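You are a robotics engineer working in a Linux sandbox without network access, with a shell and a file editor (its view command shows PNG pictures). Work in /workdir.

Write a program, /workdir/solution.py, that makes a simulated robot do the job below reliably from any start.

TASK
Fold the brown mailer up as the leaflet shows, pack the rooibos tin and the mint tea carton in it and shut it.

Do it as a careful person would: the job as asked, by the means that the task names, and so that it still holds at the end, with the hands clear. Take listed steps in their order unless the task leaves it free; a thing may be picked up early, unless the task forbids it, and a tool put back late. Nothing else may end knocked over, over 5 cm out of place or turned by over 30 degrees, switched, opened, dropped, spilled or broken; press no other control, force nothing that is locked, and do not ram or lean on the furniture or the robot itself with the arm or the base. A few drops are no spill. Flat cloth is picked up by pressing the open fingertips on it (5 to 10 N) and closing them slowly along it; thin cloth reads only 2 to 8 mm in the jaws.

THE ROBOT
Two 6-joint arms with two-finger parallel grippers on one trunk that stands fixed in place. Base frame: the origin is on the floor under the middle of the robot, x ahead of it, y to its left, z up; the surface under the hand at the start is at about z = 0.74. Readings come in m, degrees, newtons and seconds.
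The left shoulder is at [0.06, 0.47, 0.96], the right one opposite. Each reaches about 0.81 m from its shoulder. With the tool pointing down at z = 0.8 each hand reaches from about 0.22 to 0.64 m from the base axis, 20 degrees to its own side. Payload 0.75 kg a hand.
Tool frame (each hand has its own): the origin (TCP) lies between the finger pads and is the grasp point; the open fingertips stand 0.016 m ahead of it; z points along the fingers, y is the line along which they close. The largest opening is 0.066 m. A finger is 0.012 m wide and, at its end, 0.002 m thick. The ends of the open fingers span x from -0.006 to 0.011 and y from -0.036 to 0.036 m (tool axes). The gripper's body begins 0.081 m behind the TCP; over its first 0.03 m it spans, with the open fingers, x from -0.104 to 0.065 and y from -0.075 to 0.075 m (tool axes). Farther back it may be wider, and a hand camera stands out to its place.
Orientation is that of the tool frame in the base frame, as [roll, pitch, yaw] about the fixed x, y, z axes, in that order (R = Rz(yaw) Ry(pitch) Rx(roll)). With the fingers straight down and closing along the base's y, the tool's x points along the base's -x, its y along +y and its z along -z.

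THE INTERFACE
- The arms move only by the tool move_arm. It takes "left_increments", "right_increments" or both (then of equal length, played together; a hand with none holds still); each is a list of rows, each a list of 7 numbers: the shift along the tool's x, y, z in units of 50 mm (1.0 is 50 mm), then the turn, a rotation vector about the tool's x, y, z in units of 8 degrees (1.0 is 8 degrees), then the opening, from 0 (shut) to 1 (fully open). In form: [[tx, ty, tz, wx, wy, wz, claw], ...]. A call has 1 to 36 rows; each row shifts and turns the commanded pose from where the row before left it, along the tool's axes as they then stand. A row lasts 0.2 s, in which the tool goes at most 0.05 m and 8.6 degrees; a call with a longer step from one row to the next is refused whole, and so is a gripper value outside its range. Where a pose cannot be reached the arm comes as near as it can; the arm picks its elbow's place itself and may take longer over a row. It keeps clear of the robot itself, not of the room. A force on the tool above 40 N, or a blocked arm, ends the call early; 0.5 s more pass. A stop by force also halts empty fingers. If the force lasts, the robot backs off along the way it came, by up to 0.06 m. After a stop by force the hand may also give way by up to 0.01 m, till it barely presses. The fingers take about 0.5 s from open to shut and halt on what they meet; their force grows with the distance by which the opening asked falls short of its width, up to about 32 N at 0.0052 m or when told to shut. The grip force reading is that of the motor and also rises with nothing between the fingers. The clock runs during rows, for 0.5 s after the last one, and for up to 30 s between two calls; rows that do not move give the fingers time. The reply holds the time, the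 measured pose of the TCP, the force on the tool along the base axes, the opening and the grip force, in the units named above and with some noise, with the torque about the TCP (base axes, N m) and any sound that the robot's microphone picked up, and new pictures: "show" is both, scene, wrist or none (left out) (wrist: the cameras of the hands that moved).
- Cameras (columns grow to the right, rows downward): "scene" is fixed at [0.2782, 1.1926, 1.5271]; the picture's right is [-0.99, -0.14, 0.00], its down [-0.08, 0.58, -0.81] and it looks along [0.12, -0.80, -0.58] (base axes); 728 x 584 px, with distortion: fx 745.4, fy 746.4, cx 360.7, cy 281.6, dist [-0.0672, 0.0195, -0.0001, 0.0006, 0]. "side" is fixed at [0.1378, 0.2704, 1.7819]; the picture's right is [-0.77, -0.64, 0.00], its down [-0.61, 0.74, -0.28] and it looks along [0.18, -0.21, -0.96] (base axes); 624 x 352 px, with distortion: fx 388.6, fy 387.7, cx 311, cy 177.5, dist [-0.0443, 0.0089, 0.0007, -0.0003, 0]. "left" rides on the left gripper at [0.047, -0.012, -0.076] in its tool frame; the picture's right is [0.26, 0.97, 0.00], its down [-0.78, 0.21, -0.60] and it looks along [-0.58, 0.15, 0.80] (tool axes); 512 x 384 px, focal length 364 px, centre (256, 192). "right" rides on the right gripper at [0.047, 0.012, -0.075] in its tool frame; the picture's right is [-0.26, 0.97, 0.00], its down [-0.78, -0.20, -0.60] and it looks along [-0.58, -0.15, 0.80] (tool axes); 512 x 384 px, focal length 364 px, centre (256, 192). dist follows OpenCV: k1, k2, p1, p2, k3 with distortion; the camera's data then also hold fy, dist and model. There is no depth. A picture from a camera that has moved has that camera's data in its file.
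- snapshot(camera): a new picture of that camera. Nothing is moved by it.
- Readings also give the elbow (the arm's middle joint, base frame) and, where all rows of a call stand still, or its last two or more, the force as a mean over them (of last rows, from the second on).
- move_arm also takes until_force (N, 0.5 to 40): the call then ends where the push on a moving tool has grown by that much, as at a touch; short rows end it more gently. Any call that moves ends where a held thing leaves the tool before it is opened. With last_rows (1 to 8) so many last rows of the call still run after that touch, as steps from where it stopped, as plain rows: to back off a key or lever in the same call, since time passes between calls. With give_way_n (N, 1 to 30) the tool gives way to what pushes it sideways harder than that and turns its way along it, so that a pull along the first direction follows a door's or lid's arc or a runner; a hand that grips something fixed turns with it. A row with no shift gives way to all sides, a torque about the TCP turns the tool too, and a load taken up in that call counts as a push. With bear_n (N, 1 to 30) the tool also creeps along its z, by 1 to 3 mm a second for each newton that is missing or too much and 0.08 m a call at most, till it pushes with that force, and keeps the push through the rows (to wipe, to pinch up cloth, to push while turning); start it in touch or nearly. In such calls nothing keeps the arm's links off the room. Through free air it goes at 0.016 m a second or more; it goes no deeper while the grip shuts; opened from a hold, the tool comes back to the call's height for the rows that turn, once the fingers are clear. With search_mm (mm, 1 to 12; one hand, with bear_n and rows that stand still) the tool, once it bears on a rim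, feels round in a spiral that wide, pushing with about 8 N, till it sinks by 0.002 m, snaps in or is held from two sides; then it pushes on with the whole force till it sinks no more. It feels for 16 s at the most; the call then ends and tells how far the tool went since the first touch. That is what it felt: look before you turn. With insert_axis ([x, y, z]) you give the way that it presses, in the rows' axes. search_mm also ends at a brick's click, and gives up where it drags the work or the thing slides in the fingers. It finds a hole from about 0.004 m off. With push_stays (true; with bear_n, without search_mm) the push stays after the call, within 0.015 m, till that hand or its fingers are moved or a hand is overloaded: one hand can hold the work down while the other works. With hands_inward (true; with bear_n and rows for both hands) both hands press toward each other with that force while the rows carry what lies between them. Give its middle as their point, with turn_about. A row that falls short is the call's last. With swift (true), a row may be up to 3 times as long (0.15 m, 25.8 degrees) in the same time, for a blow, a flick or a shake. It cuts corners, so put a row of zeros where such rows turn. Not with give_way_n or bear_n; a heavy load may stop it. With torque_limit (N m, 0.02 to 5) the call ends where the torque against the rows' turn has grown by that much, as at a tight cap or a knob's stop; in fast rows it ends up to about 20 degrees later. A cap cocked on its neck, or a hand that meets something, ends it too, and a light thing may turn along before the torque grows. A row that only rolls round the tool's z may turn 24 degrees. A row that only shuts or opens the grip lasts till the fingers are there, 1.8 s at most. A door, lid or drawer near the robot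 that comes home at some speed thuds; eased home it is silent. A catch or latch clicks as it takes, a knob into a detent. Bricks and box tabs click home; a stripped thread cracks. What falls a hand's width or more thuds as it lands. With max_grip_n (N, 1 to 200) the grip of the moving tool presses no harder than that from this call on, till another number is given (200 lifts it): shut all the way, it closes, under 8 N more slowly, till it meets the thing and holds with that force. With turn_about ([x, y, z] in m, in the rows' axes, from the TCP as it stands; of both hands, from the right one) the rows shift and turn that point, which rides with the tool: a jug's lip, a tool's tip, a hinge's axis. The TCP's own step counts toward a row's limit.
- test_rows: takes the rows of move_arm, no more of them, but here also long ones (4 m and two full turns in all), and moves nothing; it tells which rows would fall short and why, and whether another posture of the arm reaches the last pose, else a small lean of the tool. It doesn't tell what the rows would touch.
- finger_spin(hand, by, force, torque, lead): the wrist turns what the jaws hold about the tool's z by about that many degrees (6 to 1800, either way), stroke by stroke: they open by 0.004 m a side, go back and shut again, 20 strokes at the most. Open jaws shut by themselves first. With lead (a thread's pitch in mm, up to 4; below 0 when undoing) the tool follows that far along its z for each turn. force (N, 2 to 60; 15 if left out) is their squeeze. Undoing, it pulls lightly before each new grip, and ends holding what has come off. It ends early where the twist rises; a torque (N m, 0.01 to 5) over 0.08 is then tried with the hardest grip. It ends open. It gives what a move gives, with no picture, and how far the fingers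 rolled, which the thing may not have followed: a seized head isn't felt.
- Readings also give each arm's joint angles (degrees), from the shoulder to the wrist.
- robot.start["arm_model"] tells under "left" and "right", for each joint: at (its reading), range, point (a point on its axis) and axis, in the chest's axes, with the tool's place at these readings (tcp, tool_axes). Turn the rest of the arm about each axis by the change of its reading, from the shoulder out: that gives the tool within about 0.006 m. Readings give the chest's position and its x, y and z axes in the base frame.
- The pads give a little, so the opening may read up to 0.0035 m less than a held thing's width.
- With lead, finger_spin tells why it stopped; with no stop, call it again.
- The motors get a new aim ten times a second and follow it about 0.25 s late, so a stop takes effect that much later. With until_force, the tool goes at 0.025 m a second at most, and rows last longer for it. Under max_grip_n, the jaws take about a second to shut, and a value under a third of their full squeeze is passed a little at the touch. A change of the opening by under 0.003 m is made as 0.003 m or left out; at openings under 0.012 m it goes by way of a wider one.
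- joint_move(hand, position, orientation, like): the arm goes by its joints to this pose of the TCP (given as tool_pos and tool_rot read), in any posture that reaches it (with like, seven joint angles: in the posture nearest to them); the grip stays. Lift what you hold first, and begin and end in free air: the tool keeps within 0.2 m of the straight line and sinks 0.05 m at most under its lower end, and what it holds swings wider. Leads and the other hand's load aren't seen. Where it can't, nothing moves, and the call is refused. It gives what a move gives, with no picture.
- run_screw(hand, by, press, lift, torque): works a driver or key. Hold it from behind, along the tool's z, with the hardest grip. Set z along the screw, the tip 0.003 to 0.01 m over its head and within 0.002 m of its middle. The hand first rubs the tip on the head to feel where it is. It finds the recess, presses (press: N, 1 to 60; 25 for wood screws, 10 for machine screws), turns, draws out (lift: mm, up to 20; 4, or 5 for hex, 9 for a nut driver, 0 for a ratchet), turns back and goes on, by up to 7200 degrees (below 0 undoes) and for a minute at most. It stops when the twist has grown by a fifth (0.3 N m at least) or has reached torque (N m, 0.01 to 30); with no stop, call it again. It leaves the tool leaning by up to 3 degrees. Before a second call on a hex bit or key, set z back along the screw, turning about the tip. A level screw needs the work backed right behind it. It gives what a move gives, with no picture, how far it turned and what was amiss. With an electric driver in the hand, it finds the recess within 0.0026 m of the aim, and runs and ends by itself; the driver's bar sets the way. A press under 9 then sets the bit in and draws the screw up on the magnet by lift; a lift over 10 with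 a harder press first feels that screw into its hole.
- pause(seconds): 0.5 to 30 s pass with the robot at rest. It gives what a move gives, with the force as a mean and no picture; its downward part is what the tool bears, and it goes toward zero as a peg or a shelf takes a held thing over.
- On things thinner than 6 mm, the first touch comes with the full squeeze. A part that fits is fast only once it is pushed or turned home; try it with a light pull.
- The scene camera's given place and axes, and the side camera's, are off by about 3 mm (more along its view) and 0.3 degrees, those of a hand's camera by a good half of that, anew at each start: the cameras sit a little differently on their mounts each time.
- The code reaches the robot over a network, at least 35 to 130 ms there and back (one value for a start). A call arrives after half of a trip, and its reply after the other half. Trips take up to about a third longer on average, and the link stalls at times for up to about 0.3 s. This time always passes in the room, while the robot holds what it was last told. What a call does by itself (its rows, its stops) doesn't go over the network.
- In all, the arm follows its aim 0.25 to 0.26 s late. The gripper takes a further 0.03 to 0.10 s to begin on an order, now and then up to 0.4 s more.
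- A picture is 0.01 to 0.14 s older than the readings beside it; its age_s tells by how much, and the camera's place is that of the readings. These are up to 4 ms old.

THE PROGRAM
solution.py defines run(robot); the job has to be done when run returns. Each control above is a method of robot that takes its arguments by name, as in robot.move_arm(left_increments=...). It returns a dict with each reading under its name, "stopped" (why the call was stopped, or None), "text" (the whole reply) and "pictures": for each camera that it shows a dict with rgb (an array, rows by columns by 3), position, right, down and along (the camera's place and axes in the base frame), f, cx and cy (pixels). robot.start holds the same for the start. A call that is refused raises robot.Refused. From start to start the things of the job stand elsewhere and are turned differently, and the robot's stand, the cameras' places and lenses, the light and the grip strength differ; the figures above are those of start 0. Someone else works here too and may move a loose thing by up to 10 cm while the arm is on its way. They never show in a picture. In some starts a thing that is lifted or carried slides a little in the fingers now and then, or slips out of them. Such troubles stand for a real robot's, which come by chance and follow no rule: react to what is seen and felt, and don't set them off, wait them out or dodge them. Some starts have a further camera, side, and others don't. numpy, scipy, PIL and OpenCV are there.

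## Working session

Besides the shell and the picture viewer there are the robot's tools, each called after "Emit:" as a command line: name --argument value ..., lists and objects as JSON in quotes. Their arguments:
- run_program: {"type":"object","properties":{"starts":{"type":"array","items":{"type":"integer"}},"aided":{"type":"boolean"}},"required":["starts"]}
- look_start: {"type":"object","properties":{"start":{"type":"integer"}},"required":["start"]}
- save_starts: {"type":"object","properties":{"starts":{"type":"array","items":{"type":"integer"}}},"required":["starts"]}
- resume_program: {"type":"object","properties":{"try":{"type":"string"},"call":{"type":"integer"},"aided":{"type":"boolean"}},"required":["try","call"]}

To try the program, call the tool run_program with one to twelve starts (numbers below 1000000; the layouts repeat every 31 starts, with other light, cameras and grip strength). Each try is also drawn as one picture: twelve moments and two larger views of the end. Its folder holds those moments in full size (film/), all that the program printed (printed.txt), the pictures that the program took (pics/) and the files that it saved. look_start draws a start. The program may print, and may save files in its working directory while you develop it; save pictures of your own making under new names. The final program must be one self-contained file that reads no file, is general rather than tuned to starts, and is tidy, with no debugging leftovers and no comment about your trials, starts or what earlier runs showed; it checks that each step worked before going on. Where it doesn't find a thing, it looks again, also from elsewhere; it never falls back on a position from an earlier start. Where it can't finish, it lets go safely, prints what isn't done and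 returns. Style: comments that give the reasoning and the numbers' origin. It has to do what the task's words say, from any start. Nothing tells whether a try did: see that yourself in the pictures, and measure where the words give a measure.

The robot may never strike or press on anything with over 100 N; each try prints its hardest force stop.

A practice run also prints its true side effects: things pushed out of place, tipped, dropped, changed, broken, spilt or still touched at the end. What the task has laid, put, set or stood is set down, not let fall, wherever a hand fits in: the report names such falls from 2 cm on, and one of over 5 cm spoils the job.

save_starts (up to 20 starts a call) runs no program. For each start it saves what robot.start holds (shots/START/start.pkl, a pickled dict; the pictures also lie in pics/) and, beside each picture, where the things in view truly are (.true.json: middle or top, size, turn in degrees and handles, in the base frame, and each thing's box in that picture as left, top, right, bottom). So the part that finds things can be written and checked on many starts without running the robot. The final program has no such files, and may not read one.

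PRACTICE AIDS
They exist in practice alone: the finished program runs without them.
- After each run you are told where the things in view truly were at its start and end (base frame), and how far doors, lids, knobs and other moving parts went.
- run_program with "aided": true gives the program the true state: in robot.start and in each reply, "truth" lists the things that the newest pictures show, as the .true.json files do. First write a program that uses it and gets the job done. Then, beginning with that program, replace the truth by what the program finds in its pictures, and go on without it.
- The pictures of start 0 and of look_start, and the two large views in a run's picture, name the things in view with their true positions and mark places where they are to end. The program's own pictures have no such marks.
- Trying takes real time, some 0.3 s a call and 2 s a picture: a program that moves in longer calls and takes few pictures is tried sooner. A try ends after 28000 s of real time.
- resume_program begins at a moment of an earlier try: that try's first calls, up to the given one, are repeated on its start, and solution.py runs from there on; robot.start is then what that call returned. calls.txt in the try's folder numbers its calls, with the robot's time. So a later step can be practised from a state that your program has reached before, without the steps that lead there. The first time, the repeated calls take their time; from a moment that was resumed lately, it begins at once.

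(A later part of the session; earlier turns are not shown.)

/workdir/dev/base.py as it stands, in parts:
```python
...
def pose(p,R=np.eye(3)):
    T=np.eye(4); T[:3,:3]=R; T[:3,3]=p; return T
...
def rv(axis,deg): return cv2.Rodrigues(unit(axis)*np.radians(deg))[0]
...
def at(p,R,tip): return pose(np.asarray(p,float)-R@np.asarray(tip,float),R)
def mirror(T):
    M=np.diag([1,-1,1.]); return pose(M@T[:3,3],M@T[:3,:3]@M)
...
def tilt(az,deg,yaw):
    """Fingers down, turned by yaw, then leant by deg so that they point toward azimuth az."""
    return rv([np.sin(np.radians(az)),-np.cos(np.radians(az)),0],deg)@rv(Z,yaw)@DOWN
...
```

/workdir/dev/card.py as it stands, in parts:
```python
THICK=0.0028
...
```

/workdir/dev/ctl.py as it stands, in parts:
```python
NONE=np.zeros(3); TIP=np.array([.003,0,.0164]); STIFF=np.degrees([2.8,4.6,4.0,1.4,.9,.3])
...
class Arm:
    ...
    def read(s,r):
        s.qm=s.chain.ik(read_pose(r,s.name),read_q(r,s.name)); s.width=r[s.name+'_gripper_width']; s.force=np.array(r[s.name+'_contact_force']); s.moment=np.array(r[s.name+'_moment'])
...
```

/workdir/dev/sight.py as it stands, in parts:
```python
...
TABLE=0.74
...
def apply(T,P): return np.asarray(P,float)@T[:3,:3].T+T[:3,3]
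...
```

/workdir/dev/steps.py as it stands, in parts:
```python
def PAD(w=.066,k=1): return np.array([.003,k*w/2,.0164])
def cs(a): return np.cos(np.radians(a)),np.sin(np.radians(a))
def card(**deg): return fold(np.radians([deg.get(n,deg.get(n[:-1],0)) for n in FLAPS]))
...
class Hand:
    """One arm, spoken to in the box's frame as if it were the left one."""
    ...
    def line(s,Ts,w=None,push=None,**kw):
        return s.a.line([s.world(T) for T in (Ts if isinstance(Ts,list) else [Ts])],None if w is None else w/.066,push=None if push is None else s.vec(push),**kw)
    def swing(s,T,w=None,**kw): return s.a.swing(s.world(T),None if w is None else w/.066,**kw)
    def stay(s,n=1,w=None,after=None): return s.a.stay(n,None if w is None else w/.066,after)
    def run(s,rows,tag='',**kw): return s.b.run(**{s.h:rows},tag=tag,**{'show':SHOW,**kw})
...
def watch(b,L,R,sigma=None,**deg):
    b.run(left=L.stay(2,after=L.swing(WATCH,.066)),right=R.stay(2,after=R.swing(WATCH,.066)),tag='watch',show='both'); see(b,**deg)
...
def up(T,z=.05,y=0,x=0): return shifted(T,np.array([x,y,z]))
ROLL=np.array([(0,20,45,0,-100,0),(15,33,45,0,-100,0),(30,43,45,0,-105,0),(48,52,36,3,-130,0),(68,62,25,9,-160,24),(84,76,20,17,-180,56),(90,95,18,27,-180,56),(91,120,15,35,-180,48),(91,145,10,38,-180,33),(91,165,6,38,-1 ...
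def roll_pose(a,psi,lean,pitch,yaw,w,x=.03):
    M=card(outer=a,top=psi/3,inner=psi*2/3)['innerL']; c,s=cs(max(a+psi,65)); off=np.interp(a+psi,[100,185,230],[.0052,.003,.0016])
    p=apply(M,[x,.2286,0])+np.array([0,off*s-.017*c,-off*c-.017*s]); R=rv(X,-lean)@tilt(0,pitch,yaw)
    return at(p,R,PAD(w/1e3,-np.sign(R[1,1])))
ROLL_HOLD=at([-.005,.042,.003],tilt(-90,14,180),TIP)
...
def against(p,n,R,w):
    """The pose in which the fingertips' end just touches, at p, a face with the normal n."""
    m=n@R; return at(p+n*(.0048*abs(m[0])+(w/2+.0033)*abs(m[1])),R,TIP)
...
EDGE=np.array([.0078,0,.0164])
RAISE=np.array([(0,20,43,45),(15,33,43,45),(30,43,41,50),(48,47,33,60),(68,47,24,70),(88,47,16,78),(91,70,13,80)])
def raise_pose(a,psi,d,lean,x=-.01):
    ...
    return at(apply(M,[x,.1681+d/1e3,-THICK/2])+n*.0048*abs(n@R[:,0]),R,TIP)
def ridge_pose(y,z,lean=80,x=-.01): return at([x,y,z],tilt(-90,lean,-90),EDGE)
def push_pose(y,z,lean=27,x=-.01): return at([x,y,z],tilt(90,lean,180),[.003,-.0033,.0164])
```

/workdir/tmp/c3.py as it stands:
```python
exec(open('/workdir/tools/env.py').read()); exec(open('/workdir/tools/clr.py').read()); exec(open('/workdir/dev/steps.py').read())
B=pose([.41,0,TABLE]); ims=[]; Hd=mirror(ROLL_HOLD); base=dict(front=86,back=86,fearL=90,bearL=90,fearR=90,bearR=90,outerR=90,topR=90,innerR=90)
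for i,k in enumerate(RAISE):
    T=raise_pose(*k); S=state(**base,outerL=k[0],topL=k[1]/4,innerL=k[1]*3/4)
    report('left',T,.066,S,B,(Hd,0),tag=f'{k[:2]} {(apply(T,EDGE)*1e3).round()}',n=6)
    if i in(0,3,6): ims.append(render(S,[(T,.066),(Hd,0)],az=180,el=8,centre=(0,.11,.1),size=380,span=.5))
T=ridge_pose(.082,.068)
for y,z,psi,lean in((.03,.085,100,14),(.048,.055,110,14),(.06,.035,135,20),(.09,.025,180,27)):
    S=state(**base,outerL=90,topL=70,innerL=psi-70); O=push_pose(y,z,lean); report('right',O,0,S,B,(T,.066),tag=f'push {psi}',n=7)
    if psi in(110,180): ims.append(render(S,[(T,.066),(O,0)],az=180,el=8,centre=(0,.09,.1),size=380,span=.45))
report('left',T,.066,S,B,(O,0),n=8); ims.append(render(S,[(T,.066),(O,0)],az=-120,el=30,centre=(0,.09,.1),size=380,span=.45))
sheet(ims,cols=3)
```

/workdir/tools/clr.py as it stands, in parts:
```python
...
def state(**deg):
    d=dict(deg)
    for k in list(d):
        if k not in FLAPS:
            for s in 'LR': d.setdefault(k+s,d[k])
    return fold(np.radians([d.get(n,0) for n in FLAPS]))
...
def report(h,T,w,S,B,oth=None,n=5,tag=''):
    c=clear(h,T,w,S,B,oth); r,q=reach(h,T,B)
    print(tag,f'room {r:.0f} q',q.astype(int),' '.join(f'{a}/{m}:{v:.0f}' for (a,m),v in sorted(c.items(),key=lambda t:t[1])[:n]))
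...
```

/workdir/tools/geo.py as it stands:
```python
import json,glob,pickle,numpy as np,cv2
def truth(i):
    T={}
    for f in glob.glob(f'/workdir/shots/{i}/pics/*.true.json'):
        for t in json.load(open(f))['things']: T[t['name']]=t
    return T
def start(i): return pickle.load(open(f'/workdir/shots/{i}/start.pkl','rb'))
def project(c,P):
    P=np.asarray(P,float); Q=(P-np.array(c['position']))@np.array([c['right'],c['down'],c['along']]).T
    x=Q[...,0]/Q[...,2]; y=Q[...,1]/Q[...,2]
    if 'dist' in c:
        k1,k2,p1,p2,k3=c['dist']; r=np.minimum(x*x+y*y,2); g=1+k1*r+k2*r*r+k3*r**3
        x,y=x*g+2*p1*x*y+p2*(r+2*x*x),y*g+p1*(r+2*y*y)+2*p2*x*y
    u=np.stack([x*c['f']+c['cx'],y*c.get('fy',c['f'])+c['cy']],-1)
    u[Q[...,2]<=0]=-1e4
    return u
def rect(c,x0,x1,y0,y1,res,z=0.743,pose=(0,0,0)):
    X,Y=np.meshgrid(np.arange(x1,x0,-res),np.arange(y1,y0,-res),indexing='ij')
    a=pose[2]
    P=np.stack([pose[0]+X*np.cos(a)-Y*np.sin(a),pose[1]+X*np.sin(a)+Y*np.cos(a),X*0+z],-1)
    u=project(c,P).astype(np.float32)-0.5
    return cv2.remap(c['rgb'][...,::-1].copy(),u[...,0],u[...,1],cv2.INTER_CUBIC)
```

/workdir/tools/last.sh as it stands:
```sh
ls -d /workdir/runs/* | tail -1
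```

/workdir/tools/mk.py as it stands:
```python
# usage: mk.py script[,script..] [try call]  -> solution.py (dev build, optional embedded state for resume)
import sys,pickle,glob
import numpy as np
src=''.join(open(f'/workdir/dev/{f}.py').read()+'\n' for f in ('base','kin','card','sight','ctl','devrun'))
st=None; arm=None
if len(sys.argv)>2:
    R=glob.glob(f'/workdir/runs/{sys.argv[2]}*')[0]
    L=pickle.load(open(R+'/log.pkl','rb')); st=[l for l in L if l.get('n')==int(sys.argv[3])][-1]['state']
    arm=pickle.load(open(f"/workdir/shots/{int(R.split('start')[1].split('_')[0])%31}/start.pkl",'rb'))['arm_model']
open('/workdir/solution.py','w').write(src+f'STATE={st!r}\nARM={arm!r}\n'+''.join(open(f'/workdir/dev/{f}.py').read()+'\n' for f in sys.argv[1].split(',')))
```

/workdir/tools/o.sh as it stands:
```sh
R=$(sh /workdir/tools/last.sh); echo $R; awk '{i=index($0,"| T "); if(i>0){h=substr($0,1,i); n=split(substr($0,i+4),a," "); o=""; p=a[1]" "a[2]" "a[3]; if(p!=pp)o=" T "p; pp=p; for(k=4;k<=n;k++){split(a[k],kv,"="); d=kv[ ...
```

Emit:
resume_program --try "046_start18" --call 95 --aided true

```text
start 18: the program ran to its end; ended at 337 s after 9 calls; force stops 0; side effects: mailer is still touched; mailer lid is still touched; mailer right back ear is still touched; picture: runs/047_start18/film.png
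truly, at the start (base frame, m): brown mailer middle [0.304, -0.007, 0.741], turned -88.0 degrees; rooibos tin middle [0.378, 0.31, 0.749], turned -57.0 degrees; brown mailer inside top [0.308, -0.006, 0.743], turned -88.0 degrees; mint tea carton middle [0.396, -0.294, 0.749], turned 32.0 degrees; brown mailer right back ear middle [0.396, -0.123, 0.741], turned to 0.0 degrees (shut 90.0, open 0.0); brown mailer right wall top middle [0.311, -0.171, 0.741], turned to 0.0 degrees (shut 90.0, open 0.0); brown mailer right inner wall middle [0.312, -0.206, 0.741], turned to 0.0 degrees (shut 90.0, open 0.0); brown mailer right outer wall middle [0.31, -0.137, 0.741], turned to -0.0 degrees (shut 90.0, open 0.0); brown mailer right lid wing middle [0.483, -0.11, 0.741], turned to 0.0 degrees (shut 90.0, open 0.0); brown mailer right front ear middle [0.223, -0.13, 0.741], turned to -0.0 degrees (shut 90.0, open 0.0); brown mailer left inner wall middle [0.296, 0.192, 0.741], turned to 0.0 degrees (shut 90.0, open 0.0); brown mailer back wall middle [0.392, -0.003, 0.741], turned to -0.0 degrees (shut 90.0, open 0.0); brown mailer left wall top middle [0.298, 0.158, 0.741], turned to 0.0 degrees (shut 90.0, open 0.0); brown mailer left back ear middle [0.386, 0.117, 0.741], turned to 0.0 degrees (shut 90.0, open 0.0); brown mailer left outer wall middle [0.299, 0.123, 0.741], turned to -0.0 degrees (shut 90.0, open 0.0); brown mailer lid middle [0.479, 0.0, 0.741], turned to -0.0 degrees (shut 90.0, open 0.0)
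truly, at the end (base frame, m): brown mailer middle [0.407, 0.001, 0.741], turned -91.0 degrees; rooibos tin middle [0.378, 0.31, 0.749], turned -57.0 degrees; brown mailer inside top [0.411, 0.001, 0.743], turned -91.0 degrees; mint tea carton middle [0.396, -0.294, 0.749], turned 32.0 degrees; brown mailer right back ear middle [0.437, -0.087, 0.771], turned to 108.0 degrees (shut 90.0, open 0.0); brown mailer left back ear middle [0.44, 0.091, 0.771], turned to 98.5 degrees (shut 90.0, open 0.0); brown mailer right outer wall middle [0.404, -0.129, 0.741], turned to 0.0 degrees (shut 90.0, open 0.0); brown mailer back wall middle [0.463, 0.0, 0.773], turned to 91.2 degrees (shut 90.0, open 0.0); brown mailer left outer wall middle [0.41, 0.131, 0.742], turned to 0.8 degrees (shut 90.0, open 0.0); brown mailer right wall top middle [0.404, -0.164, 0.742], turned to 1.0 degrees (shut 90.0, open 0.0); brown mailer front wall middle [0.319, 0.002, 0.744], turned to 3.8 degrees (shut 90.0, open 0.0); brown mailer right lid wing middle [0.467, -0.111, 0.859], turned to -0.1 degrees (shut 90.0, open 0.0); brown mailer right front ear middle [0.318, -0.117, 0.743], turned to -0.0 degrees (shut 90.0, open 0.0); brown mailer left front ear middle [0.323, 0.122, 0.744], turned to 0.8 degrees (shut 90.0, open 0.0); brown mailer right inner wall middle [0.403, -0.197, 0.752], turned to 17.9 degrees (shut 90.0, open 0.0); brown mailer left wall top middle [0.41, 0.166, 0.742], turned to -0.1 degrees (shut 90.0, open 0.0)
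truly, parts that move: brown mailer right back ear turns from 90 (shut) to 0 (open) degrees: 0 at the start, -16.8 to 172 on the way, 108 at the end; brown mailer right wall top turns from 90 (shut) to 0 (open) degrees: 0 at the start, -0.9 to 1 on the way, 1 at the end; brown mailer right inner wall turns from 90 (shut) to 0 (open) degrees: 0 at the start, -0.1 to 17.9 on the way, 17.9 at the end; brown mailer right outer wall turns from 90 (shut) to 0 (open) degrees: -0 at the start, -0 to 0.2 on the way, 0 at the end; brown mailer right lid wing turns from 90 (shut) to 0 (open) degrees: 0 at the start, -0.1 to 0.2 on the way, -0.1 at the end; brown mailer right front ear turns from 90 (shut) to 0 (open) degrees: -0 at the start, -0 to -0 on the way, -0 at the end; brown mailer left inner wall turns from 90 (shut) to 0 (open) degrees: 0 at the start, 0 to 0 on the way, -0 at the end; brown mailer back wall turns from 90 (shut) to 0 (open) degrees: -0 at the start, -0 to 91.2 on the way, 91.2 at the end
```

```bash
cd /workdir; sh tools/o.sh 30 220
```

```text
/workdir/runs/047_start18
#96 under r -2 -238 24 e 8 -18 -1 F -7 -24 9 w62 | T 408 0 -1 back=86 bearL=98 bearR=98 front=4 innerR=13 wingL=3
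#97 raise3 r -10 -158 99 e 0 -1 1 F -6 -3 5 w62 | T 407 1 -1 innerR=18
#98 raise5 r -10 -106 93 e 0 0 1 F -6 -4 5 w62 |
#99 raise6 r -10 -100 88 e 0 0 1 F -5 -3 5 w62 |
#100 ridge6 r -14 -96 74 e -4 1 -8 F -3 -2 4 w62 |
    [0.17 0.03 0.17] [-13.6  81.9  63.3]
#101 ridge10 r -16 -95 67 e -6 2 -14 F -6 -4 6 w62 |
    [ 0.16 -0.02  0.  ] [-16.3  81.   56.3]
#102 ridge14 r -17 -92 66 e -7 3 -15 F -3 -3 9 w62 | back=89 bearR=104
    [ 0.23 -0.13  0.12] [-17.6  78.   54.3]
#103 ridge18 r -18 -91 64 e -8 3 -14 F -5 -2 16 w62 | bearR=107
    [ 0.34 -0.35  0.15] [-17.9  76.3  52.8]
#104 ridge22 r -19 -90 63 e -9 3 -15 F -10 -3 21 w61 | back=91
    [ 0.57 -0.53  0.13] [-18.7  75.5  51.1]
```

```bash
cd /workdir; python3 - <<'E'
s=open('dev/steps.py').read()
a=s.index('RAISE=np.array'); b=s.index('def ridge_pose')
s=s[:a]+'''RAISE=np.array([(0,20,15,50),(15,33,17,50),(30,43,20,52),(48,47,28,60),(68,47,37,70),(88,47,45,78),(91,70,48,80)])
def raise_pose(a,psi,d,lean,x=-.01):
    R=tilt(-90,lean,-90); c,s=cs(max(a+psi,110-lean)); n=np.array([0,s,-c])
    return at(apply(card(outer=a,top=psi/4,inner=psi*3/4)['innerL'],[x,.2286,0])-d/1e3*np.array([0,c,s])+n*(THICK/2+.0048*abs(n@R[:,0])),R,TIP)
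'''+s[b:]
open('dev/steps.py','w').write(s)
E
sed -i 's/\.066,S,B,(Hd/.062,S,B,(Hd/' tmp/c3.py; python3 tmp/c3.py | head -7; python3 tools/mk.py steps,e26 046 95
```

```text
[ 0 20] [-10. 226.   3.] room 26 q [  14   37  119   83   48 -149] f+/innerL:-2 f-/innerL:0 f+/table:3 f-/table:3 cam/table:18 rail/table:44
[15 33] [-10. 206.  44.] room 35 q [  17   31  119   80   48 -140] f+/innerL:-0 f-/innerL:0 f+/table:44 f-/table:44 f+/topL:46 f-/topL:46
[30 43] [-10. 178.  71.] room 40 q [  20   28  118   81   48 -135] f+/innerL:0 f-/innerL:0 f+/topL:38 f-/topL:38 f+/outerL:45 f-/outerL:45
[48 47] [-10. 147.  83.] room 34 q [  22   30  116   90   53 -141] f+/innerL:0 f-/innerL:0 f+/topL:28 f-/topL:28 f+/wingL:33 f+/outerL:34
[68 47] [-10. 116.  84.] room 26 q [  24   36  114  101   61 -149] f+/innerL:0 f-/innerL:0 f+/topL:18 f-/topL:18 f+/wingL:22 f+/outerL:24
[88 47] [-10.  92.  80.] room 20 q [  26   42  111  109   68 -155] f+/innerL:0 f-/innerL:0 f+/topL:9 f-/topL:9 f+/wingL:15 f+/outerL:16
[91 70] [-10.  86.  75.] room 19 q [  27   45  110  111   70 -156] f+/innerL:0 f-/innerL:0 f+/topL:4 f-/topL:4 f-/outerL:10 f+/outerL:10
```

Emit:
resume_program --try "046_start18" --call 95 --aided true

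```text
start 18: the program ran to its end; ended at 337 s after 9 calls; force stops 0; side effects: mailer is still touched; mailer lid is still touched; mailer right back ear is still touched; picture: runs/048_start18/film.png
truly, at the start (base frame, m): brown mailer middle [0.304, -0.007, 0.741], turned -88.0 degrees; rooibos tin middle [0.378, 0.31, 0.749], turned -57.0 degrees; brown mailer inside top [0.308, -0.006, 0.743], turned -88.0 degrees; mint tea carton middle [0.396, -0.294, 0.749], turned 32.0 degrees; brown mailer right back ear middle [0.396, -0.123, 0.741], turned to 0.0 degrees (shut 90.0, open 0.0); brown mailer right wall top middle [0.311, -0.171, 0.741], turned to 0.0 degrees (shut 90.0, open 0.0); brown mailer right inner wall middle [0.312, -0.206, 0.741], turned to 0.0 degrees (shut 90.0, open 0.0); brown mailer right outer wall middle [0.31, -0.137, 0.741], turned to -0.0 degrees (shut 90.0, open 0.0); brown mailer right lid wing middle [0.483, -0.11, 0.741], turned to 0.0 degrees (shut 90.0, open 0.0); brown mailer right front ear middle [0.223, -0.13, 0.741], turned to -0.0 degrees (shut 90.0, open 0.0); brown mailer left inner wall middle [0.296, 0.192, 0.741], turned to 0.0 degrees (shut 90.0, open 0.0); brown mailer back wall middle [0.392, -0.003, 0.741], turned to -0.0 degrees (shut 90.0, open 0.0); brown mailer left wall top middle [0.298, 0.158, 0.741], turned to 0.0 degrees (shut 90.0, open 0.0); brown mailer left back ear middle [0.386, 0.117, 0.741], turned to 0.0 degrees (shut 90.0, open 0.0); brown mailer left outer wall middle [0.299, 0.123, 0.741], turned to -0.0 degrees (shut 90.0, open 0.0); brown mailer lid middle [0.479, 0.0, 0.741], turned to -0.0 degrees (shut 90.0, open 0.0)
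truly, at the end (base frame, m): brown mailer middle [0.408, -0.002, 0.741], turned -91.0 degrees; rooibos tin middle [0.378, 0.31, 0.749], turned -57.0 degrees; brown mailer inside top [0.412, -0.002, 0.743], turned -91.0 degrees; mint tea carton middle [0.401, -0.28, 0.749], turned 41.0 degrees; brown mailer left back ear middle [0.44, 0.089, 0.771], turned to 98.6 degrees (shut 90.0, open 0.0); brown mailer right back ear middle [0.439, -0.09, 0.771], turned to 107.3 degrees (shut 90.0, open 0.0); brown mailer right outer wall middle [0.406, -0.132, 0.742], turned to 0.5 degrees (shut 90.0, open 0.0); brown mailer back wall middle [0.463, -0.002, 0.773], turned to 91.2 degrees (shut 90.0, open 0.0); brown mailer left outer wall middle [0.409, 0.128, 0.742], turned to 0.2 degrees (shut 90.0, open 0.0); brown mailer right wall top middle [0.406, -0.167, 0.742], turned to 0.2 degrees (shut 90.0, open 0.0); brown mailer right front ear middle [0.32, -0.121, 0.743], turned to -0.0 degrees (shut 90.0, open 0.0); brown mailer front wall middle [0.32, -0.001, 0.744], turned to 3.8 degrees (shut 90.0, open 0.0); brown mailer right lid wing middle [0.469, -0.113, 0.859], turned to -0.1 degrees (shut 90.0, open 0.0); brown mailer left front ear middle [0.322, 0.119, 0.744], turned to 0.8 degrees (shut 90.0, open 0.0); brown mailer right inner wall middle [0.406, -0.195, 0.76], turned to 34.5 degrees (shut 90.0, open 0.0); brown mailer left wall top middle [0.409, 0.163, 0.742], turned to -0.0 degrees (shut 90.0, open 0.0)
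truly, parts that move: brown mailer right back ear turns from 90 (shut) to 0 (open) degrees: 0 at the start, 0 to 107.3 on the way, 107.3 at the end; brown mailer right wall top turns from 90 (shut) to 0 (open) degrees: 0 at the start, -0.9 to 13.9 on the way, 0.2 at the end; brown mailer right inner wall turns from 90 (shut) to 0 (open) degrees: 0 at the start, 0 to 74.5 on the way, 34.5 at the end; brown mailer right outer wall turns from 90 (shut) to 0 (open) degrees: -0 at the start, -0 to 14.1 on the way, 0.5 at the end; brown mailer right lid wing turns from 90 (shut) to 0 (open) degrees: 0 at the start, -0.1 to 0 on the way, -0.1 at the end; brown mailer right front ear turns from 90 (shut) to 0 (open) degrees: -0 at the start, -0 to -0 on the way, -0 at the end; brown mailer left inner wall turns from 90 (shut) to 0 (open) degrees: 0 at the start, 0 to 0 on the way, 0 at the end; brown mailer back wall turns from 90 (shut) to 0 (open) degrees: -0 at the start, -0 to 91.2 on the way, 91.2 at the end
```

```bash
cd /workdir; sh tools/o.sh 30 220
```

```text
/workdir/runs/048_start18
#96 under r -3 -241 23 e 7 -8 4 F -6 -15 13 w62 | T 408 -2 0 back=86 bearL=99 bearR=98 front=4 innerR=14 wingL=3
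#97 raise3 r -8 -159 98 e 2 -2 0 F -6 -3 4 w62 | T 408 -2 -1 innerR=74 outerR=14 topR=14
#98 raise5 r -9 -107 92 e 1 0 1 F -6 -4 5 w62 | innerR=34
#99 raise6 r -9 -101 87 e 1 0 1 F -5 -3 5 w62 |
#100 ridge6 r -13 -97 74 e -3 1 -8 F -6 -3 5 w62 |
    [0.22 0.03 0.05] [-12.7  82.6  62.6]
#101 ridge10 r -15 -95 67 e -5 2 -14 F -6 -4 6 w62 |
    [0.23 0.   0.01] [-15.5  80.8  56.1]
#102 ridge14 r -17 -92 65 e -7 3 -15 F -5 -3 9 w62 | back=88 bearR=104
    [ 0.26 -0.16  0.01] [-17.1  77.4  54.1]
#103 ridge18 r -18 -90 64 e -8 4 -15 F -8 -3 16 w61 | back=90 bearR=106
    [ 0.43 -0.37  0.05] [-18.1  76.1  52.5]
#104 ridge22 r -19 -90 62 e -9 3 -15 F -9 -2 21 w61 |
    [ 0.56 -0.59  0.05] [-18.9  75.8  50.8]
```

```bash
cd /workdir; cat > dev/e26.py <<'E'
def job(b):
    O,H=Hand(b,'left'),Hand(b,'right')
    T=roll_pose(*ROLL[0],x=-.005); H.run(H.line([up(T,.004,.025),up(T,0,.008),T],v=.008,after=H.swing(up(T,.05,.04),0)),'under')
    K=lambda t:raise_pose(*[np.interp(t,np.arange(len(RAISE)),c) for c in RAISE.T])
    rows=H.line([roll_pose(*[np.interp(t,np.arange(len(ROLL)),c) for c in ROLL.T],x=-.005) for t in np.arange(0,2,.25)+.25],v=.008)
    H.run(H.line([K(t) for t in np.arange(2,3,.25)+.25],v=.008,after=rows),'raise3')
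    for i,j in ((3,5),(5,6)):
        H.run(H.line([K(t) for t in np.arange(i,j,.25)+.25],.062,v=.008),f'raise{j}')
    for y,z,fy,fz in ((.083,.0715,3,6),(.082,.071,6,10),(.080,.070,8,14),(.079,.068,6,18),(.078,.067,3,22)):
        H.run(H.stay(3,after=H.line(ridge_pose(y,z),push=np.array([0,-fy,-fz]))),f'ridge{fz}'); print('   ',H.a.moment,(apply(H.now,EDGE)*1e3).round(1))
E
python3 tools/mk.py steps,e26 046 95
```

```text
(no output)
```

Emit:
resume_program --try "046_start18" --call 95 --aided true

```text
start 18: the program ran to its end; ended at 337 s after 9 calls; force stops 0; side effects: mailer is still touched; mailer right roll is still touched; mailer right inner is still touched; picture: runs/049_start18/film.png
truly, at the start (base frame, m): brown mailer middle [0.304, -0.007, 0.741], turned -88.0 degrees; rooibos tin middle [0.378, 0.31, 0.749], turned -57.0 degrees; brown mailer inside top [0.308, -0.006, 0.743], turned -88.0 degrees; mint tea carton middle [0.396, -0.294, 0.749], turned 32.0 degrees; brown mailer right back ear middle [0.396, -0.123, 0.741], turned to 0.0 degrees (shut 90.0, open 0.0); brown mailer right wall top middle [0.311, -0.171, 0.741], turned to 0.0 degrees (shut 90.0, open 0.0); brown mailer right inner wall middle [0.312, -0.206, 0.741], turned to 0.0 degrees (shut 90.0, open 0.0); brown mailer right outer wall middle [0.31, -0.137, 0.741], turned to -0.0 degrees (shut 90.0, open 0.0); brown mailer right lid wing middle [0.483, -0.11, 0.741], turned to 0.0 degrees (shut 90.0, open 0.0); brown mailer right front ear middle [0.223, -0.13, 0.741], turned to -0.0 degrees (shut 90.0, open 0.0); brown mailer left inner wall middle [0.296, 0.192, 0.741], turned to 0.0 degrees (shut 90.0, open 0.0); brown mailer back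 wall middle [0.392, -0.003, 0.741], turned to -0.0 degrees (shut 90.0, open 0.0); brown mailer left wall top middle [0.298, 0.158, 0.741], turned to 0.0 degrees (shut 90.0, open 0.0); brown mailer left back ear middle [0.386, 0.117, 0.741], turned to 0.0 degrees (shut 90.0, open 0.0); brown mailer left outer wall middle [0.299, 0.123, 0.741], turned to -0.0 degrees (shut 90.0, open 0.0); brown mailer lid middle [0.479, 0.0, 0.741], turned to -0.0 degrees (shut 90.0, open 0.0)
truly, at the end (base frame, m): brown mailer middle [0.408, -0.002, 0.741], turned -90.0 degrees; rooibos tin middle [0.378, 0.31, 0.749], turned -57.0 degrees; brown mailer inside top [0.412, -0.002, 0.743], turned -90.0 degrees; mint tea carton middle [0.404, -0.289, 0.749], turned 31.0 degrees; brown mailer right wall top middle [0.407, -0.095, 0.804], turned to 89.7 degrees (shut 90.0, open 0.0); brown mailer right inner wall middle [0.408, -0.061, 0.801], turned to 3.9 degrees (shut 90.0, open 0.0); brown mailer right outer wall middle [0.407, -0.1, 0.773], turned to 91.7 degrees (shut 90.0, open 0.0); brown mailer left back ear middle [0.442, 0.089, 0.773], turned to 98.6 degrees (shut 90.0, open 0.0); brown mailer right back ear middle [0.443, -0.087, 0.773], turned to 113.8 degrees (shut 90.0, open 0.0); brown mailer back wall middle [0.467, -0.002, 0.773], turned to 85.8 degrees (shut 90.0, open 0.0); brown mailer left outer wall middle [0.409, 0.128, 0.742], turned to 0.3 degrees (shut 90.0, open 0.0); brown mailer right lid wing middle [0.473, -0.113, 0.859], turned to -0.1 degrees (shut 90.0, open 0.0); brown mailer front wall middle [0.32, -0.002, 0.744], turned to 3.8 degrees (shut 90.0, open 0.0); brown mailer left front ear middle [0.322, 0.118, 0.744], turned to 0.8 degrees (shut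 90.0, open 0.0); brown mailer right front ear middle [0.321, -0.122, 0.743], turned to -0.0 degrees (shut 90.0, open 0.0); brown mailer left wall top middle [0.409, 0.163, 0.742], turned to -0.0 degrees (shut 90.0, open 0.0)
truly, parts that move: brown mailer right back ear turns from 90 (shut) to 0 (open) degrees: 0 at the start, 0 to 114 on the way, 113.8 at the end; brown mailer right wall top turns from 90 (shut) to 0 (open) degrees: 0 at the start, -0.9 to 89.7 on the way, 89.7 at the end; brown mailer right inner wall turns from 90 (shut) to 0 (open) degrees: 0 at the start, 0 to 38.6 on the way, 3.9 at the end; brown mailer right outer wall turns from 90 (shut) to 0 (open) degrees: -0 at the start, -0 to 91.7 on the way, 91.7 at the end; brown mailer right lid wing turns from 90 (shut) to 0 (open) degrees: 0 at the start, -0.1 to 0 on the way, -0.1 at the end; brown mailer right front ear turns from 90 (shut) to 0 (open) degrees: -0 at the start, -0 to -0 on the way, -0 at the end; brown mailer left inner wall turns from 90 (shut) to 0 (open) degrees: 0 at the start, 0 to 0 on the way, 0 at the end; brown mailer back wall turns from 90 (shut) to 0 (open) degrees: -0 at the start, -0 to 85.8 on the way, 85.8 at the end
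```

```bash
cd /workdir; sh tools/o.sh 30 220
```

```text
/workdir/runs/049_start18
#96 under r -4 -235 20 e 2 -3 1 F -7 -7 7 w0 | T 408 -3 0 back=86 bearL=99 bearR=98 front=4 innerR=15 wingL=3
#97 raise3 r -9 -159 98 e 1 -2 1 F -7 -4 4 w0 | T 408 -2 0 innerR=36 outerR=46 topR=10
#98 raise5 r -8 -107 94 e 2 0 3 F -5 -4 8 w62 | innerR=26 outerR=88 topR=6
#99 raise6 r -8 -101 91 e 2 0 5 F -7 -6 9 w62 | bearR=106 innerR=30 outerR=91 topR=10
#100 ridge6 r -9 -95 82 e 1 3 0 F -2 -3 11 w62 | bearR=114 innerR=39 topR=45
    [0.28 0.15 0.15] [-9.  80.5 71.3]
#101 ridge10 r -10 -93 79 e 0 4 -3 F -3 -3 12 w62 | bearR=108 innerR=29 topR=66
    [0.32 0.22 0.12] [-10.4  78.5  67.7]
#102 ridge14 r -10 -92 77 e 0 3 -3 F -6 -8 19 w62 | bearR=113 innerR=16 topR=83
    [ 0.31  0.26 -0.04] [-10.4  77.2  66.2]
#103 ridge18 r -10 -92 76 e 0 2 -2 F -8 -10 26 w62 | innerR=8 topR=88
    [0.34 0.42 0.31] [-10.1  77.2  65.5]
#104 ridge22 r -10 -91 76 e 0 1 -1 F -8 -11 34 w62 | innerR=4 topR=90
    [0.41 0.57 0.77] [-10.   77.   65.2]
```

```bash
cd /workdir
python3 - <<'E'
s=open('dev/steps.py').read()
a=s.index('def push_pose')
s=s[:a]+'''def push_pose(psi,r=.042,x=-.01):
    M=card(outer=91,top=84,inner=psi-85)['innerL']
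    return against(apply(M,[x,.1681+r,-THICK/2]),-M[:3,2],tilt(90,np.interp(psi,[110,170],[14,27]),180),0)
'''
open('dev/steps.py','w').write(s)
E
cat > dev/e27.py <<'E'
def job(b):
    O,H=Hand(b,'left'),Hand(b,'right'); P=lambda psi:mirror(push_pose(psi))
    O.run(O.line([O.aim,up(O.aim,.08),up(P(100),.025)],push=NONE),'over')
    for A in ((100,110,120,130,140,150),(156,162,168),(172,176,180),(184,188)):
        O.run(O.line([P(a) for a in A],v=.006,push=np.array([0,-2,0])*(A[0]>150)),f'push{A[-1]}'); print('   ',H.a.force)
    for fz in (17,20):
        H.run(H.stay(3,after=H.line(ridge_pose(.080,.069),push=np.array([0,-2,-fz]))),f'ridge{fz}')
    O.run(O.line([up(O.aim,0,.03),up(O.aim,.09,.06)],push=NONE),'away')
    H.run(H.line([H.aim,up(H.aim,.02),up(H.aim,.03,.06)],push=NONE),'off')
    watch(b,O,H,outerR=90,topR=90,innerR=90,bearR=90,front=3)
E
python3 tools/mk.py steps,e27 049 102
```

```text
(no output)
```

Emit:
resume_program --try "049_start18" --call 102 --aided true

```text
start 18: the program ran to its end; ended at 346 s after 5 calls; force stops 1, the hardest at 40 N; side effects: mailer right inner is still touched; picture: runs/050_start18/film.png
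truly, at the start (base frame, m): brown mailer middle [0.304, -0.007, 0.741], turned -88.0 degrees; rooibos tin middle [0.378, 0.31, 0.749], turned -57.0 degrees; brown mailer inside top [0.308, -0.006, 0.743], turned -88.0 degrees; mint tea carton middle [0.396, -0.294, 0.749], turned 32.0 degrees; brown mailer right back ear middle [0.396, -0.123, 0.741], turned to 0.0 degrees (shut 90.0, open 0.0); brown mailer right wall top middle [0.311, -0.171, 0.741], turned to 0.0 degrees (shut 90.0, open 0.0); brown mailer right inner wall middle [0.312, -0.206, 0.741], turned to 0.0 degrees (shut 90.0, open 0.0); brown mailer right outer wall middle [0.31, -0.137, 0.741], turned to -0.0 degrees (shut 90.0, open 0.0); brown mailer right lid wing middle [0.483, -0.11, 0.741], turned to 0.0 degrees (shut 90.0, open 0.0); brown mailer right front ear middle [0.223, -0.13, 0.741], turned to -0.0 degrees (shut 90.0, open 0.0); brown mailer left inner wall middle [0.296, 0.192, 0.741], turned to 0.0 degrees (shut 90.0, open 0.0); brown mailer back wall middle [0.392, -0.003, 0.741], turned to -0.0 degrees (shut 90.0, open 0.0); brown mailer left wall top middle [0.298, 0.158, 0.741], turned to 0.0 degrees (shut 90.0, open 0.0); brown mailer left back ear middle [0.386, 0.117, 0.741], turned to 0.0 degrees (shut 90.0, open 0.0); brown mailer left outer wall middle [0.299, 0.123, 0.741], turned to -0.0 degrees (shut 90.0, open 0.0); brown mailer lid middle [0.479, 0.0, 0.741], turned to -0.0 degrees (shut 90.0, open 0.0)
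truly, at the end (base frame, m): brown mailer middle [0.418, -0.008, 0.741], turned -93.0 degrees; rooibos tin middle [0.378, 0.31, 0.749], turned -57.0 degrees; mint tea carton middle [0.404, -0.289, 0.749], turned 31.0 degrees; brown mailer right inner wall middle [0.414, -0.09, 0.775], turned to 65.0 degrees (shut 90.0, open 0.0); brown mailer right wall top middle [0.413, -0.103, 0.804], turned to 95.8 degrees (shut 90.0, open 0.0); brown mailer right outer wall middle [0.413, -0.106, 0.773], turned to 89.8 degrees (shut 90.0, open 0.0); brown mailer right back ear middle [0.447, -0.104, 0.773], turned to 91.4 degrees (shut 90.0, open 0.0); brown mailer right lid wing middle [0.478, -0.122, 0.859], turned to -0.1 degrees (shut 90.0, open 0.0); brown mailer back wall middle [0.477, -0.011, 0.773], turned to 85.7 degrees (shut 90.0, open 0.0); brown mailer right front ear middle [0.325, -0.123, 0.743], turned to -0.0 degrees (shut 90.0, open 0.0); brown mailer front wall middle [0.331, -0.003, 0.744], turned to 3.8 degrees (shut 90.0, open 0.0); brown mailer lid middle [0.484, -0.012, 0.859], turned to -0.4 degrees (shut 90.0, open 0.0); brown mailer left back ear middle [0.457, 0.081, 0.773], turned to 98.5 degrees (shut 90.0, open 0.0); brown mailer tuck flap middle [0.491, -0.012, 0.942], turned to 0.1 degrees (shut 90.0, open 0.0); brown mailer left outer wall middle [0.425, 0.122, 0.742], turned to 0.1 degrees (shut 90.0, open 0.0); brown mailer left front ear middle [0.338, 0.116, 0.744], turned to 0.8 degrees (shut 90.0, open 0.0)
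truly, parts that move: brown mailer right back ear turns from 90 (shut) to 0 (open) degrees: 0 at the start, 0 to 114 on the way, 91.4 at the end; brown mailer right wall top turns from 90 (shut) to 0 (open) degrees: 0 at the start, -0.9 to 95.8 on the way, 95.8 at the end; brown mailer right inner wall turns from 90 (shut) to 0 (open) degrees: 0 at the start, 0 to 65 on the way, 65 at the end; brown mailer right outer wall turns from 90 (shut) to 0 (open) degrees: -0 at the start, -0 to 91.7 on the way, 89.8 at the end; brown mailer right lid wing turns from 90 (shut) to 0 (open) degrees: 0 at the start, -0.1 to 0 on the way, -0.1 at the end; brown mailer right front ear turns from 90 (shut) to 0 (open) degrees: -0 at the start, -0 to -0 on the way, -0 at the end; brown mailer left inner wall turns from 90 (shut) to 0 (open) degrees: 0 at the start, 0 to 0 on the way, 0 at the end; brown mailer back wall turns from 90 (shut) to 0 (open) degrees: -0 at the start, -0 to 85.7 on the way, 85.7 at the end
```

```bash
cd /workdir; sh tools/o.sh 30 220
```

```text
/workdir/runs/050_start18
#103 over l -11 -45 102 e 2 0 1 F -10 15 0 w0 | T 408 -2 0 back=86 bearL=99 bearR=114 front=4 innerR=12 outerR=92 topR=85 wingL=3
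   CLOSE push150: hands 8
#104 push150 l -8 -59 47 e 5 1 2 F 2 -3 5 w0 | bearR=95 innerR=50 topR=94
    [-4.2 -7.5 17.9]
   CLOSE push168: hands 2
#105 push168 l -8 -67 39 e 5 3 -1 F 1 4 6 w0 | bearR=93 innerR=65
    [-4.7 -8.2 19.2]
   CLOSE push180: hands 2
#106 push180 l -5 -72 39 e 8 7 1 F -12 25 9 w0 | T 414 -5 -2 outerR=90 topR=96
    [ -3.3 -12.4  19.7]
   CLOSE push188: hands 2
#107 push188 l -2 -75 39 e 11 10 2 F 4 -3 1 w0 stopped in row 2 (left hand): the force on the tool passed i|   ODD {'stops so far': '1, the hardest at 40 N', 'stopped in row 2 (left hand)': 'the force on the tool passed 
T 418 -8 -3 back=86 bearL=98 bearR=91 front=4 innerR=65 outerR=90 topR=96
EXC Failed('stopped: stopped in row 2 (left hand): the force on the tool passed its limit at 40 N (the readings are from after the stop); the commanded pose is now the measured one') ['job:647', 'run:500', 'run:425']
```

```bash
cd /workdir
sed -i 's/def push_pose(psi,r=.042,x=-.01)/def push_pose(psi,r=.048,x=-.01)/; s/M=card(outer=91,top=84,inner=psi-85)/M=card(outer=91,top=60,inner=psi-61)/' dev/steps.py
cat > dev/e27.py <<'E'
def job(b):
    O,H=Hand(b,'left'),Hand(b,'right'); P=lambda psi:mirror(push_pose(psi))
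    O.run(O.line([O.aim,up(O.aim,.09,.02),up(P(85),.025,.04),up(P(85),.02)],push=NONE),'over')
    for A in ((85,100,110,120,130,140,150),(156,162,168),(172,176,180),(183,)):
        O.run(O.line([P(a) for a in A],v=.006,push=np.array([0,-2,0])*(A[0]>150)),f'push{A[-1]}'); print('   ',H.a.force)
    for fz in (12,16,20):
        H.run(H.stay(3,after=H.line(ridge_pose(.081,.069),push=np.array([0,-2,-fz]))),f'ridge{fz}')
    O.run(O.line([up(O.aim,0,.01)],push=NONE,v=.003),'ease')
    O.run(O.line([up(O.aim,0,.03),up(O.aim,.09,.06)],push=NONE),'away')
    H.run(H.line([H.aim,up(H.aim,.02),up(H.aim,.03,.06)],push=NONE),'off')
    watch(b,O,H,outerR=90,topR=90,innerR=90,bearR=90,front=3)
E
python3 tools/mk.py steps,e27 049 100
```

```text
(no output)
```

Emit:
resume_program --try "049_start18" --call 100 --aided true

```text
start 18: the program ran to its end; ended at 357 s after 12 calls; force stops 0; side effects: none; picture: runs/051_start18/film.png
truly, at the start (base frame, m): brown mailer middle [0.304, -0.007, 0.741], turned -88.0 degrees; rooibos tin middle [0.378, 0.31, 0.749], turned -57.0 degrees; brown mailer inside top [0.308, -0.006, 0.743], turned -88.0 degrees; mint tea carton middle [0.396, -0.294, 0.749], turned 32.0 degrees; brown mailer right back ear middle [0.396, -0.123, 0.741], turned to 0.0 degrees (shut 90.0, open 0.0); brown mailer right wall top middle [0.311, -0.171, 0.741], turned to 0.0 degrees (shut 90.0, open 0.0); brown mailer right inner wall middle [0.312, -0.206, 0.741], turned to 0.0 degrees (shut 90.0, open 0.0); brown mailer right outer wall middle [0.31, -0.137, 0.741], turned to -0.0 degrees (shut 90.0, open 0.0); brown mailer right lid wing middle [0.483, -0.11, 0.741], turned to 0.0 degrees (shut 90.0, open 0.0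); brown mailer right front ear middle [0.223, -0.13, 0.741], turned to -0.0 degrees (shut 90.0, open 0.0); brown mailer left inner wall middle [0.296, 0.192, 0.741], turned to 0.0 degrees (shut 90.0, open 0.0); brown mailer back wall middle [0.392, -0.003, 0.741], turned to -0.0 degrees (shut 90.0, open 0.0); brown mailer left wall top middle [0.298, 0.158, 0.741], turned to 0.0 degrees (shut 90.0, open 0.0); brown mailer left back ear middle [0.386, 0.117, 0.741], turned to 0.0 degrees (shut 90.0, open 0.0); brown mailer left outer wall middle [0.299, 0.123, 0.741], turned to -0.0 degrees (shut 90.0, open 0.0); brown mailer lid middle [0.479, 0.0, 0.741], turned to -0.0 degrees (shut 90.0, open 0.0)
truly, at the end (base frame, m): brown mailer middle [0.427, -0.017, 0.741], turned -100.0 degrees; rooibos tin middle [0.378, 0.31, 0.749], turned -57.0 degrees; brown mailer inside top [0.431, -0.018, 0.743], turned -100.0 degrees; mint tea carton middle [0.404, -0.289, 0.749], turned 31.0 degrees; brown mailer right wall top middle [0.403, -0.157, 0.789], turned to 57.3 degrees (shut 90.0, open 0.0); brown mailer right inner wall middle [0.407, -0.134, 0.813], turned to 35.9 degrees (shut 90.0, open 0.0); brown mailer right lid wing middle [0.473, -0.137, 0.859], turned to -0.1 degrees (shut 90.0, open 0.0); brown mailer left inner wall middle [0.461, 0.179, 0.742], turned to -0.0 degrees (shut 90.0, open 0.0); brown mailer right outer wall middle [0.407, -0.136, 0.764], turned to 44.9 degrees (shut 90.0, open 0.0); brown mailer left wall top middle [0.455, 0.146, 0.742], turned to -0.0 degrees (shut 90.0, open 0.0); brown mailer right back ear middle [0.444, -0.116, 0.773], turned to 90.5 degrees (shut 90.0, open 0.0); brown mailer left front ear middle [0.362, 0.116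, 0.744], turned to 0.8 degrees (shut 90.0, open 0.0); brown mailer left outer wall middle [0.449, 0.111, 0.742], turned to 0.0 degrees (shut 90.0, open 0.0); brown mailer left lid wing middle [0.51, 0.081, 0.86], turned to 2.7 degrees (shut 90.0, open 0.0); brown mailer right front ear middle [0.322, -0.12, 0.743], turned to -0.0 degrees (shut 90.0, open 0.0); brown mailer left back ear middle [0.476, 0.067, 0.773], turned to 98.5 degrees (shut 90.0, open 0.0)
truly, parts that move: brown mailer right back ear turns from 90 (shut) to 0 (open) degrees: 0 at the start, 0 to 114 on the way, 90.5 at the end; brown mailer right wall top turns from 90 (shut) to 0 (open) degrees: 0 at the start, -0.9 to 97.5 on the way, 57.3 at the end; brown mailer right inner wall turns from 90 (shut) to 0 (open) degrees: 0 at the start, 0 to 65.4 on the way, 35.9 at the end; brown mailer right outer wall turns from 90 (shut) to 0 (open) degrees: -0 at the start, -0 to 91.6 on the way, 44.9 at the end; brown mailer right lid wing turns from 90 (shut) to 0 (open) degrees: 0 at the start, -0.1 to 0 on the way, -0.1 at the end; brown mailer right front ear turns from 90 (shut) to 0 (open) degrees: -0 at the start, -0 to -0 on the way, -0 at the end; brown mailer left inner wall turns from 90 (shut) to 0 (open) degrees: 0 at the start, 0 to 0 on the way, -0 at the end; brown mailer back wall turns from 90 (shut) to 0 (open) degrees: -0 at the start, -0 to 86 on the way, 85.8 at the end
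```

```bash
cd /workdir; sh tools/o.sh 30 220
```

```text
/workdir/runs/051_start18
#101 over l -11 -41 112 e 2 -1 1 F -10 15 0 w0 | T 408 -2 0 back=85 bearL=99 bearR=108 front=4 innerR=37 outerR=91 topR=50 wingL=3
   CLOSE push150: hands 6
#102 push150 l -10 -58 43 e 3 0 0 F 3 -3 5 w0 | bearR=90 innerR=47 outerR=89 topR=97
    [-0.3 -0.5  5. ]
   CLOSE push168: hands 2
#103 push168 l -9 -70 37 e 4 0 0 F -2 6 5 w0 | T 411 -4 -2 innerR=64
    [-0.4 -1.6  5.9]
   CLOSE push180: hands 2
#104 push180 l -6 -77 37 e 7 2 2 F -11 21 6 w0 | T 422 -13 -9
    [-0.8 -2.6  7.2]
   CLOSE push183: hands 2
#105 push183 l -5 -79 37 e 8 3 3 F -11 21 4 w0 | T 424 -16 -10
    [-1.1 -3.9  7. ]
   CLOSE ridge12: hands 2
#106 ridge12 r -9 -96 76 e 1 0 -3 F -7 -10 21 w62 | T 425 -16 -10
   CLOSE ridge16: hands 2
#107 ridge16 r -9 -96 76 e 1 -1 -4 F 4 -4 24 w62 | T 425 -16 -11
   CLOSE ridge20: hands 2
#108 ridge20 r -9 -96 76 e 1 -1 -4 F 2 -5 30 w62 |
   CLOSE ease: hands 2
#109 ease l -10 -72 33 e 3 0 -1 F 12 -15 -5 w0 |
#110 away l -11 -13 124 e 2 -1 0 F 9 -12 -2 w0 | innerR=36
#111 off r -10 -156 110 e 0 0 1 F 6 3 -8 w62 | T 427 -17 -10 outerR=45 topR=57
#112 watch l 1 249 121 e 1 -1 1 F 10 -4 -4 w66 | #112 watch r 1 -249 121 e 1 1 1 F 2 0 -6 w66 |
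    look [(42, 477), (299, 611)] [425.6 -18.2 -10. ]
    est front=3 back=87 lid=-3 fearL=104 bearL=95 wingL=4 fearR=97 bearR=89 outerR=97 topR=85 innerR=95
```

```bash
cd /workdir
python3 - <<'E'
s=open('dev/steps.py').read()
s+='''
CAGE=np.array([(50,60,48,28,8,30),(70,70,56,25,10,40),(84,80,64,20,17,56),(90,95,72,18,27,56),(91,120,85,15,35,48),(91,145,92,10,38,33),(91,165,85,6,38,19),(91,180,78,3,38,9)])
def cage_pose(a,psi,top,lean,pitch,w,x=.03):
    M=card(outer=a,top=top,inner=psi-top)['innerL']; c,s=cs(a+psi); off=np.interp(a+psi,[100,185,230],[.0052,.003,.0016])
    return at(apply(M,[x,.2286,0])+np.array([0,off*s-.017*c,-off*c-.017*s]),rv(X,-lean)@tilt(0,pitch,180),PAD(w/1e3,1))
def key(K,t): return [np.interp(t,np.arange(len(K)),c) for c in K.T]
'''
open('dev/steps.py','w').write(s)
E
cat > tmp/c4.py <<'E'
exec(open('/workdir/tools/env.py').read()); exec(open('/workdir/tools/clr.py').read()); exec(open('/workdir/dev/steps.py').read())
B=pose([.41,0,TABLE]); ims=[]; Hd=mirror(ROLL_HOLD); base=dict(front=86,back=86,fearL=90,bearL=90,fearR=90,bearR=90,outerR=90,topR=90,innerR=90)
for i,k in enumerate(CAGE):
    T=cage_pose(*k); S=state(**base,outerL=k[0],topL=k[2],innerL=k[1]-k[2])
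    report('left',T,k[5]/1e3,S,B,(Hd,0),tag=f'{k[:2]} {(apply(T,PAD(k[5]/1e3,1))*1e3).round()}',n=6)
E
python3 tmp/c4.py
cat > dev/e28.py <<'E'
def job(b):
    O,H=Hand(b,'left'),Hand(b,'right')
    H.run(H.stay(10),'wait')
    H.run(H.line([H.aim,up(H.aim,.012,.01),up(H.aim,.03,.06),up(H.aim,.03,.09)],push=NONE,v=.012),'off')
    T=cage_pose(*CAGE[0]); H.run(H.line(T,after=H.swing(up(T,.01,.03),.03),v=.01),'cage')
    for i,j in ((0,3),(3,5),(5,6),(6,7)):
        rows=None
        for t in np.arange(i,j,.25)+.25: k=key(CAGE,t); rows=H.line(cage_pose(*k),k[5]/1e3 if t!=6.75 else .012,after=rows,v=.008)
        H.run(rows,f'roll{j}'); print('   ',b.r['right_grasp_force'])
    H.run(H.stay(4,0),'pinch')
    for w in (.012,.015,.018): H.run(H.stay(3,w),f'open{w}')
    H.run(H.line(up(H.aim,.07,0,-.05),after=H.stay(3,.03)),'off')
E
python3 tools/mk.py steps,e28 049 103
```

```text
[50 60] [ 30. 128.  99.] room 4 q [  33   25  103   34   33 -171] f+/innerL:1 f-/innerL:23 f+/wingL:26 f-/topL:31 f-/wingL:37 f-/outerL:37
[70 70] [30. 85. 97.] room 19 q [  39   28   97   23   32 -156] f+/innerL:1 f-/innerL:12 f-/topL:13 f-/outerL:18 cam/wingL:24 f-/wingL:26
[84 80] [30. 58. 83.] room 39 q [  45   31   96    3   27 -134] f+/innerL:1 f-/outerL:4 f-/topL:6 cam/lid:9 cam/tuck:9 cam/wingL:12
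[90 95] [30. 48. 66.] room 37 q [ 50  33  99 -30  20 -99] f+/innerL:0 f-/outerL:1 f-/bearL:5 f-/topL:9 f-/innerL:15 rail/other:16
[ 91 120] [30. 52. 44.] room 34 q [ 54  36 100 -63  22 -66] f-/outerL:-1 f+/innerL:0 f-/bearL:1 rail/other:4 f-/fearL:10 f-/topL:11
[ 91 145] [30. 65. 29.] room 31 q [ 56  39  99 -68  28 -62] f-/outerL:-3 f+/innerL:0 f-/bearL:0 rail/outerL:2 rail/topL:2 rail/other:4
[ 91 165] [30. 78. 23.] room 30 q [ 56  40  98 -65  31 -68] f-/outerL:-2 rail/topL:-0 rail/outerL:-0 f+/innerL:0 rail/innerL:0 f-/bearL:1
[ 91 180] [30. 90. 22.] room 30 q [ 56  40  98 -63  33 -71] rail/innerL:-0 rail/topL:-0 f+/innerL:-0 f+/topL:-0 f-/outerL:0 rail/outerL:0
```

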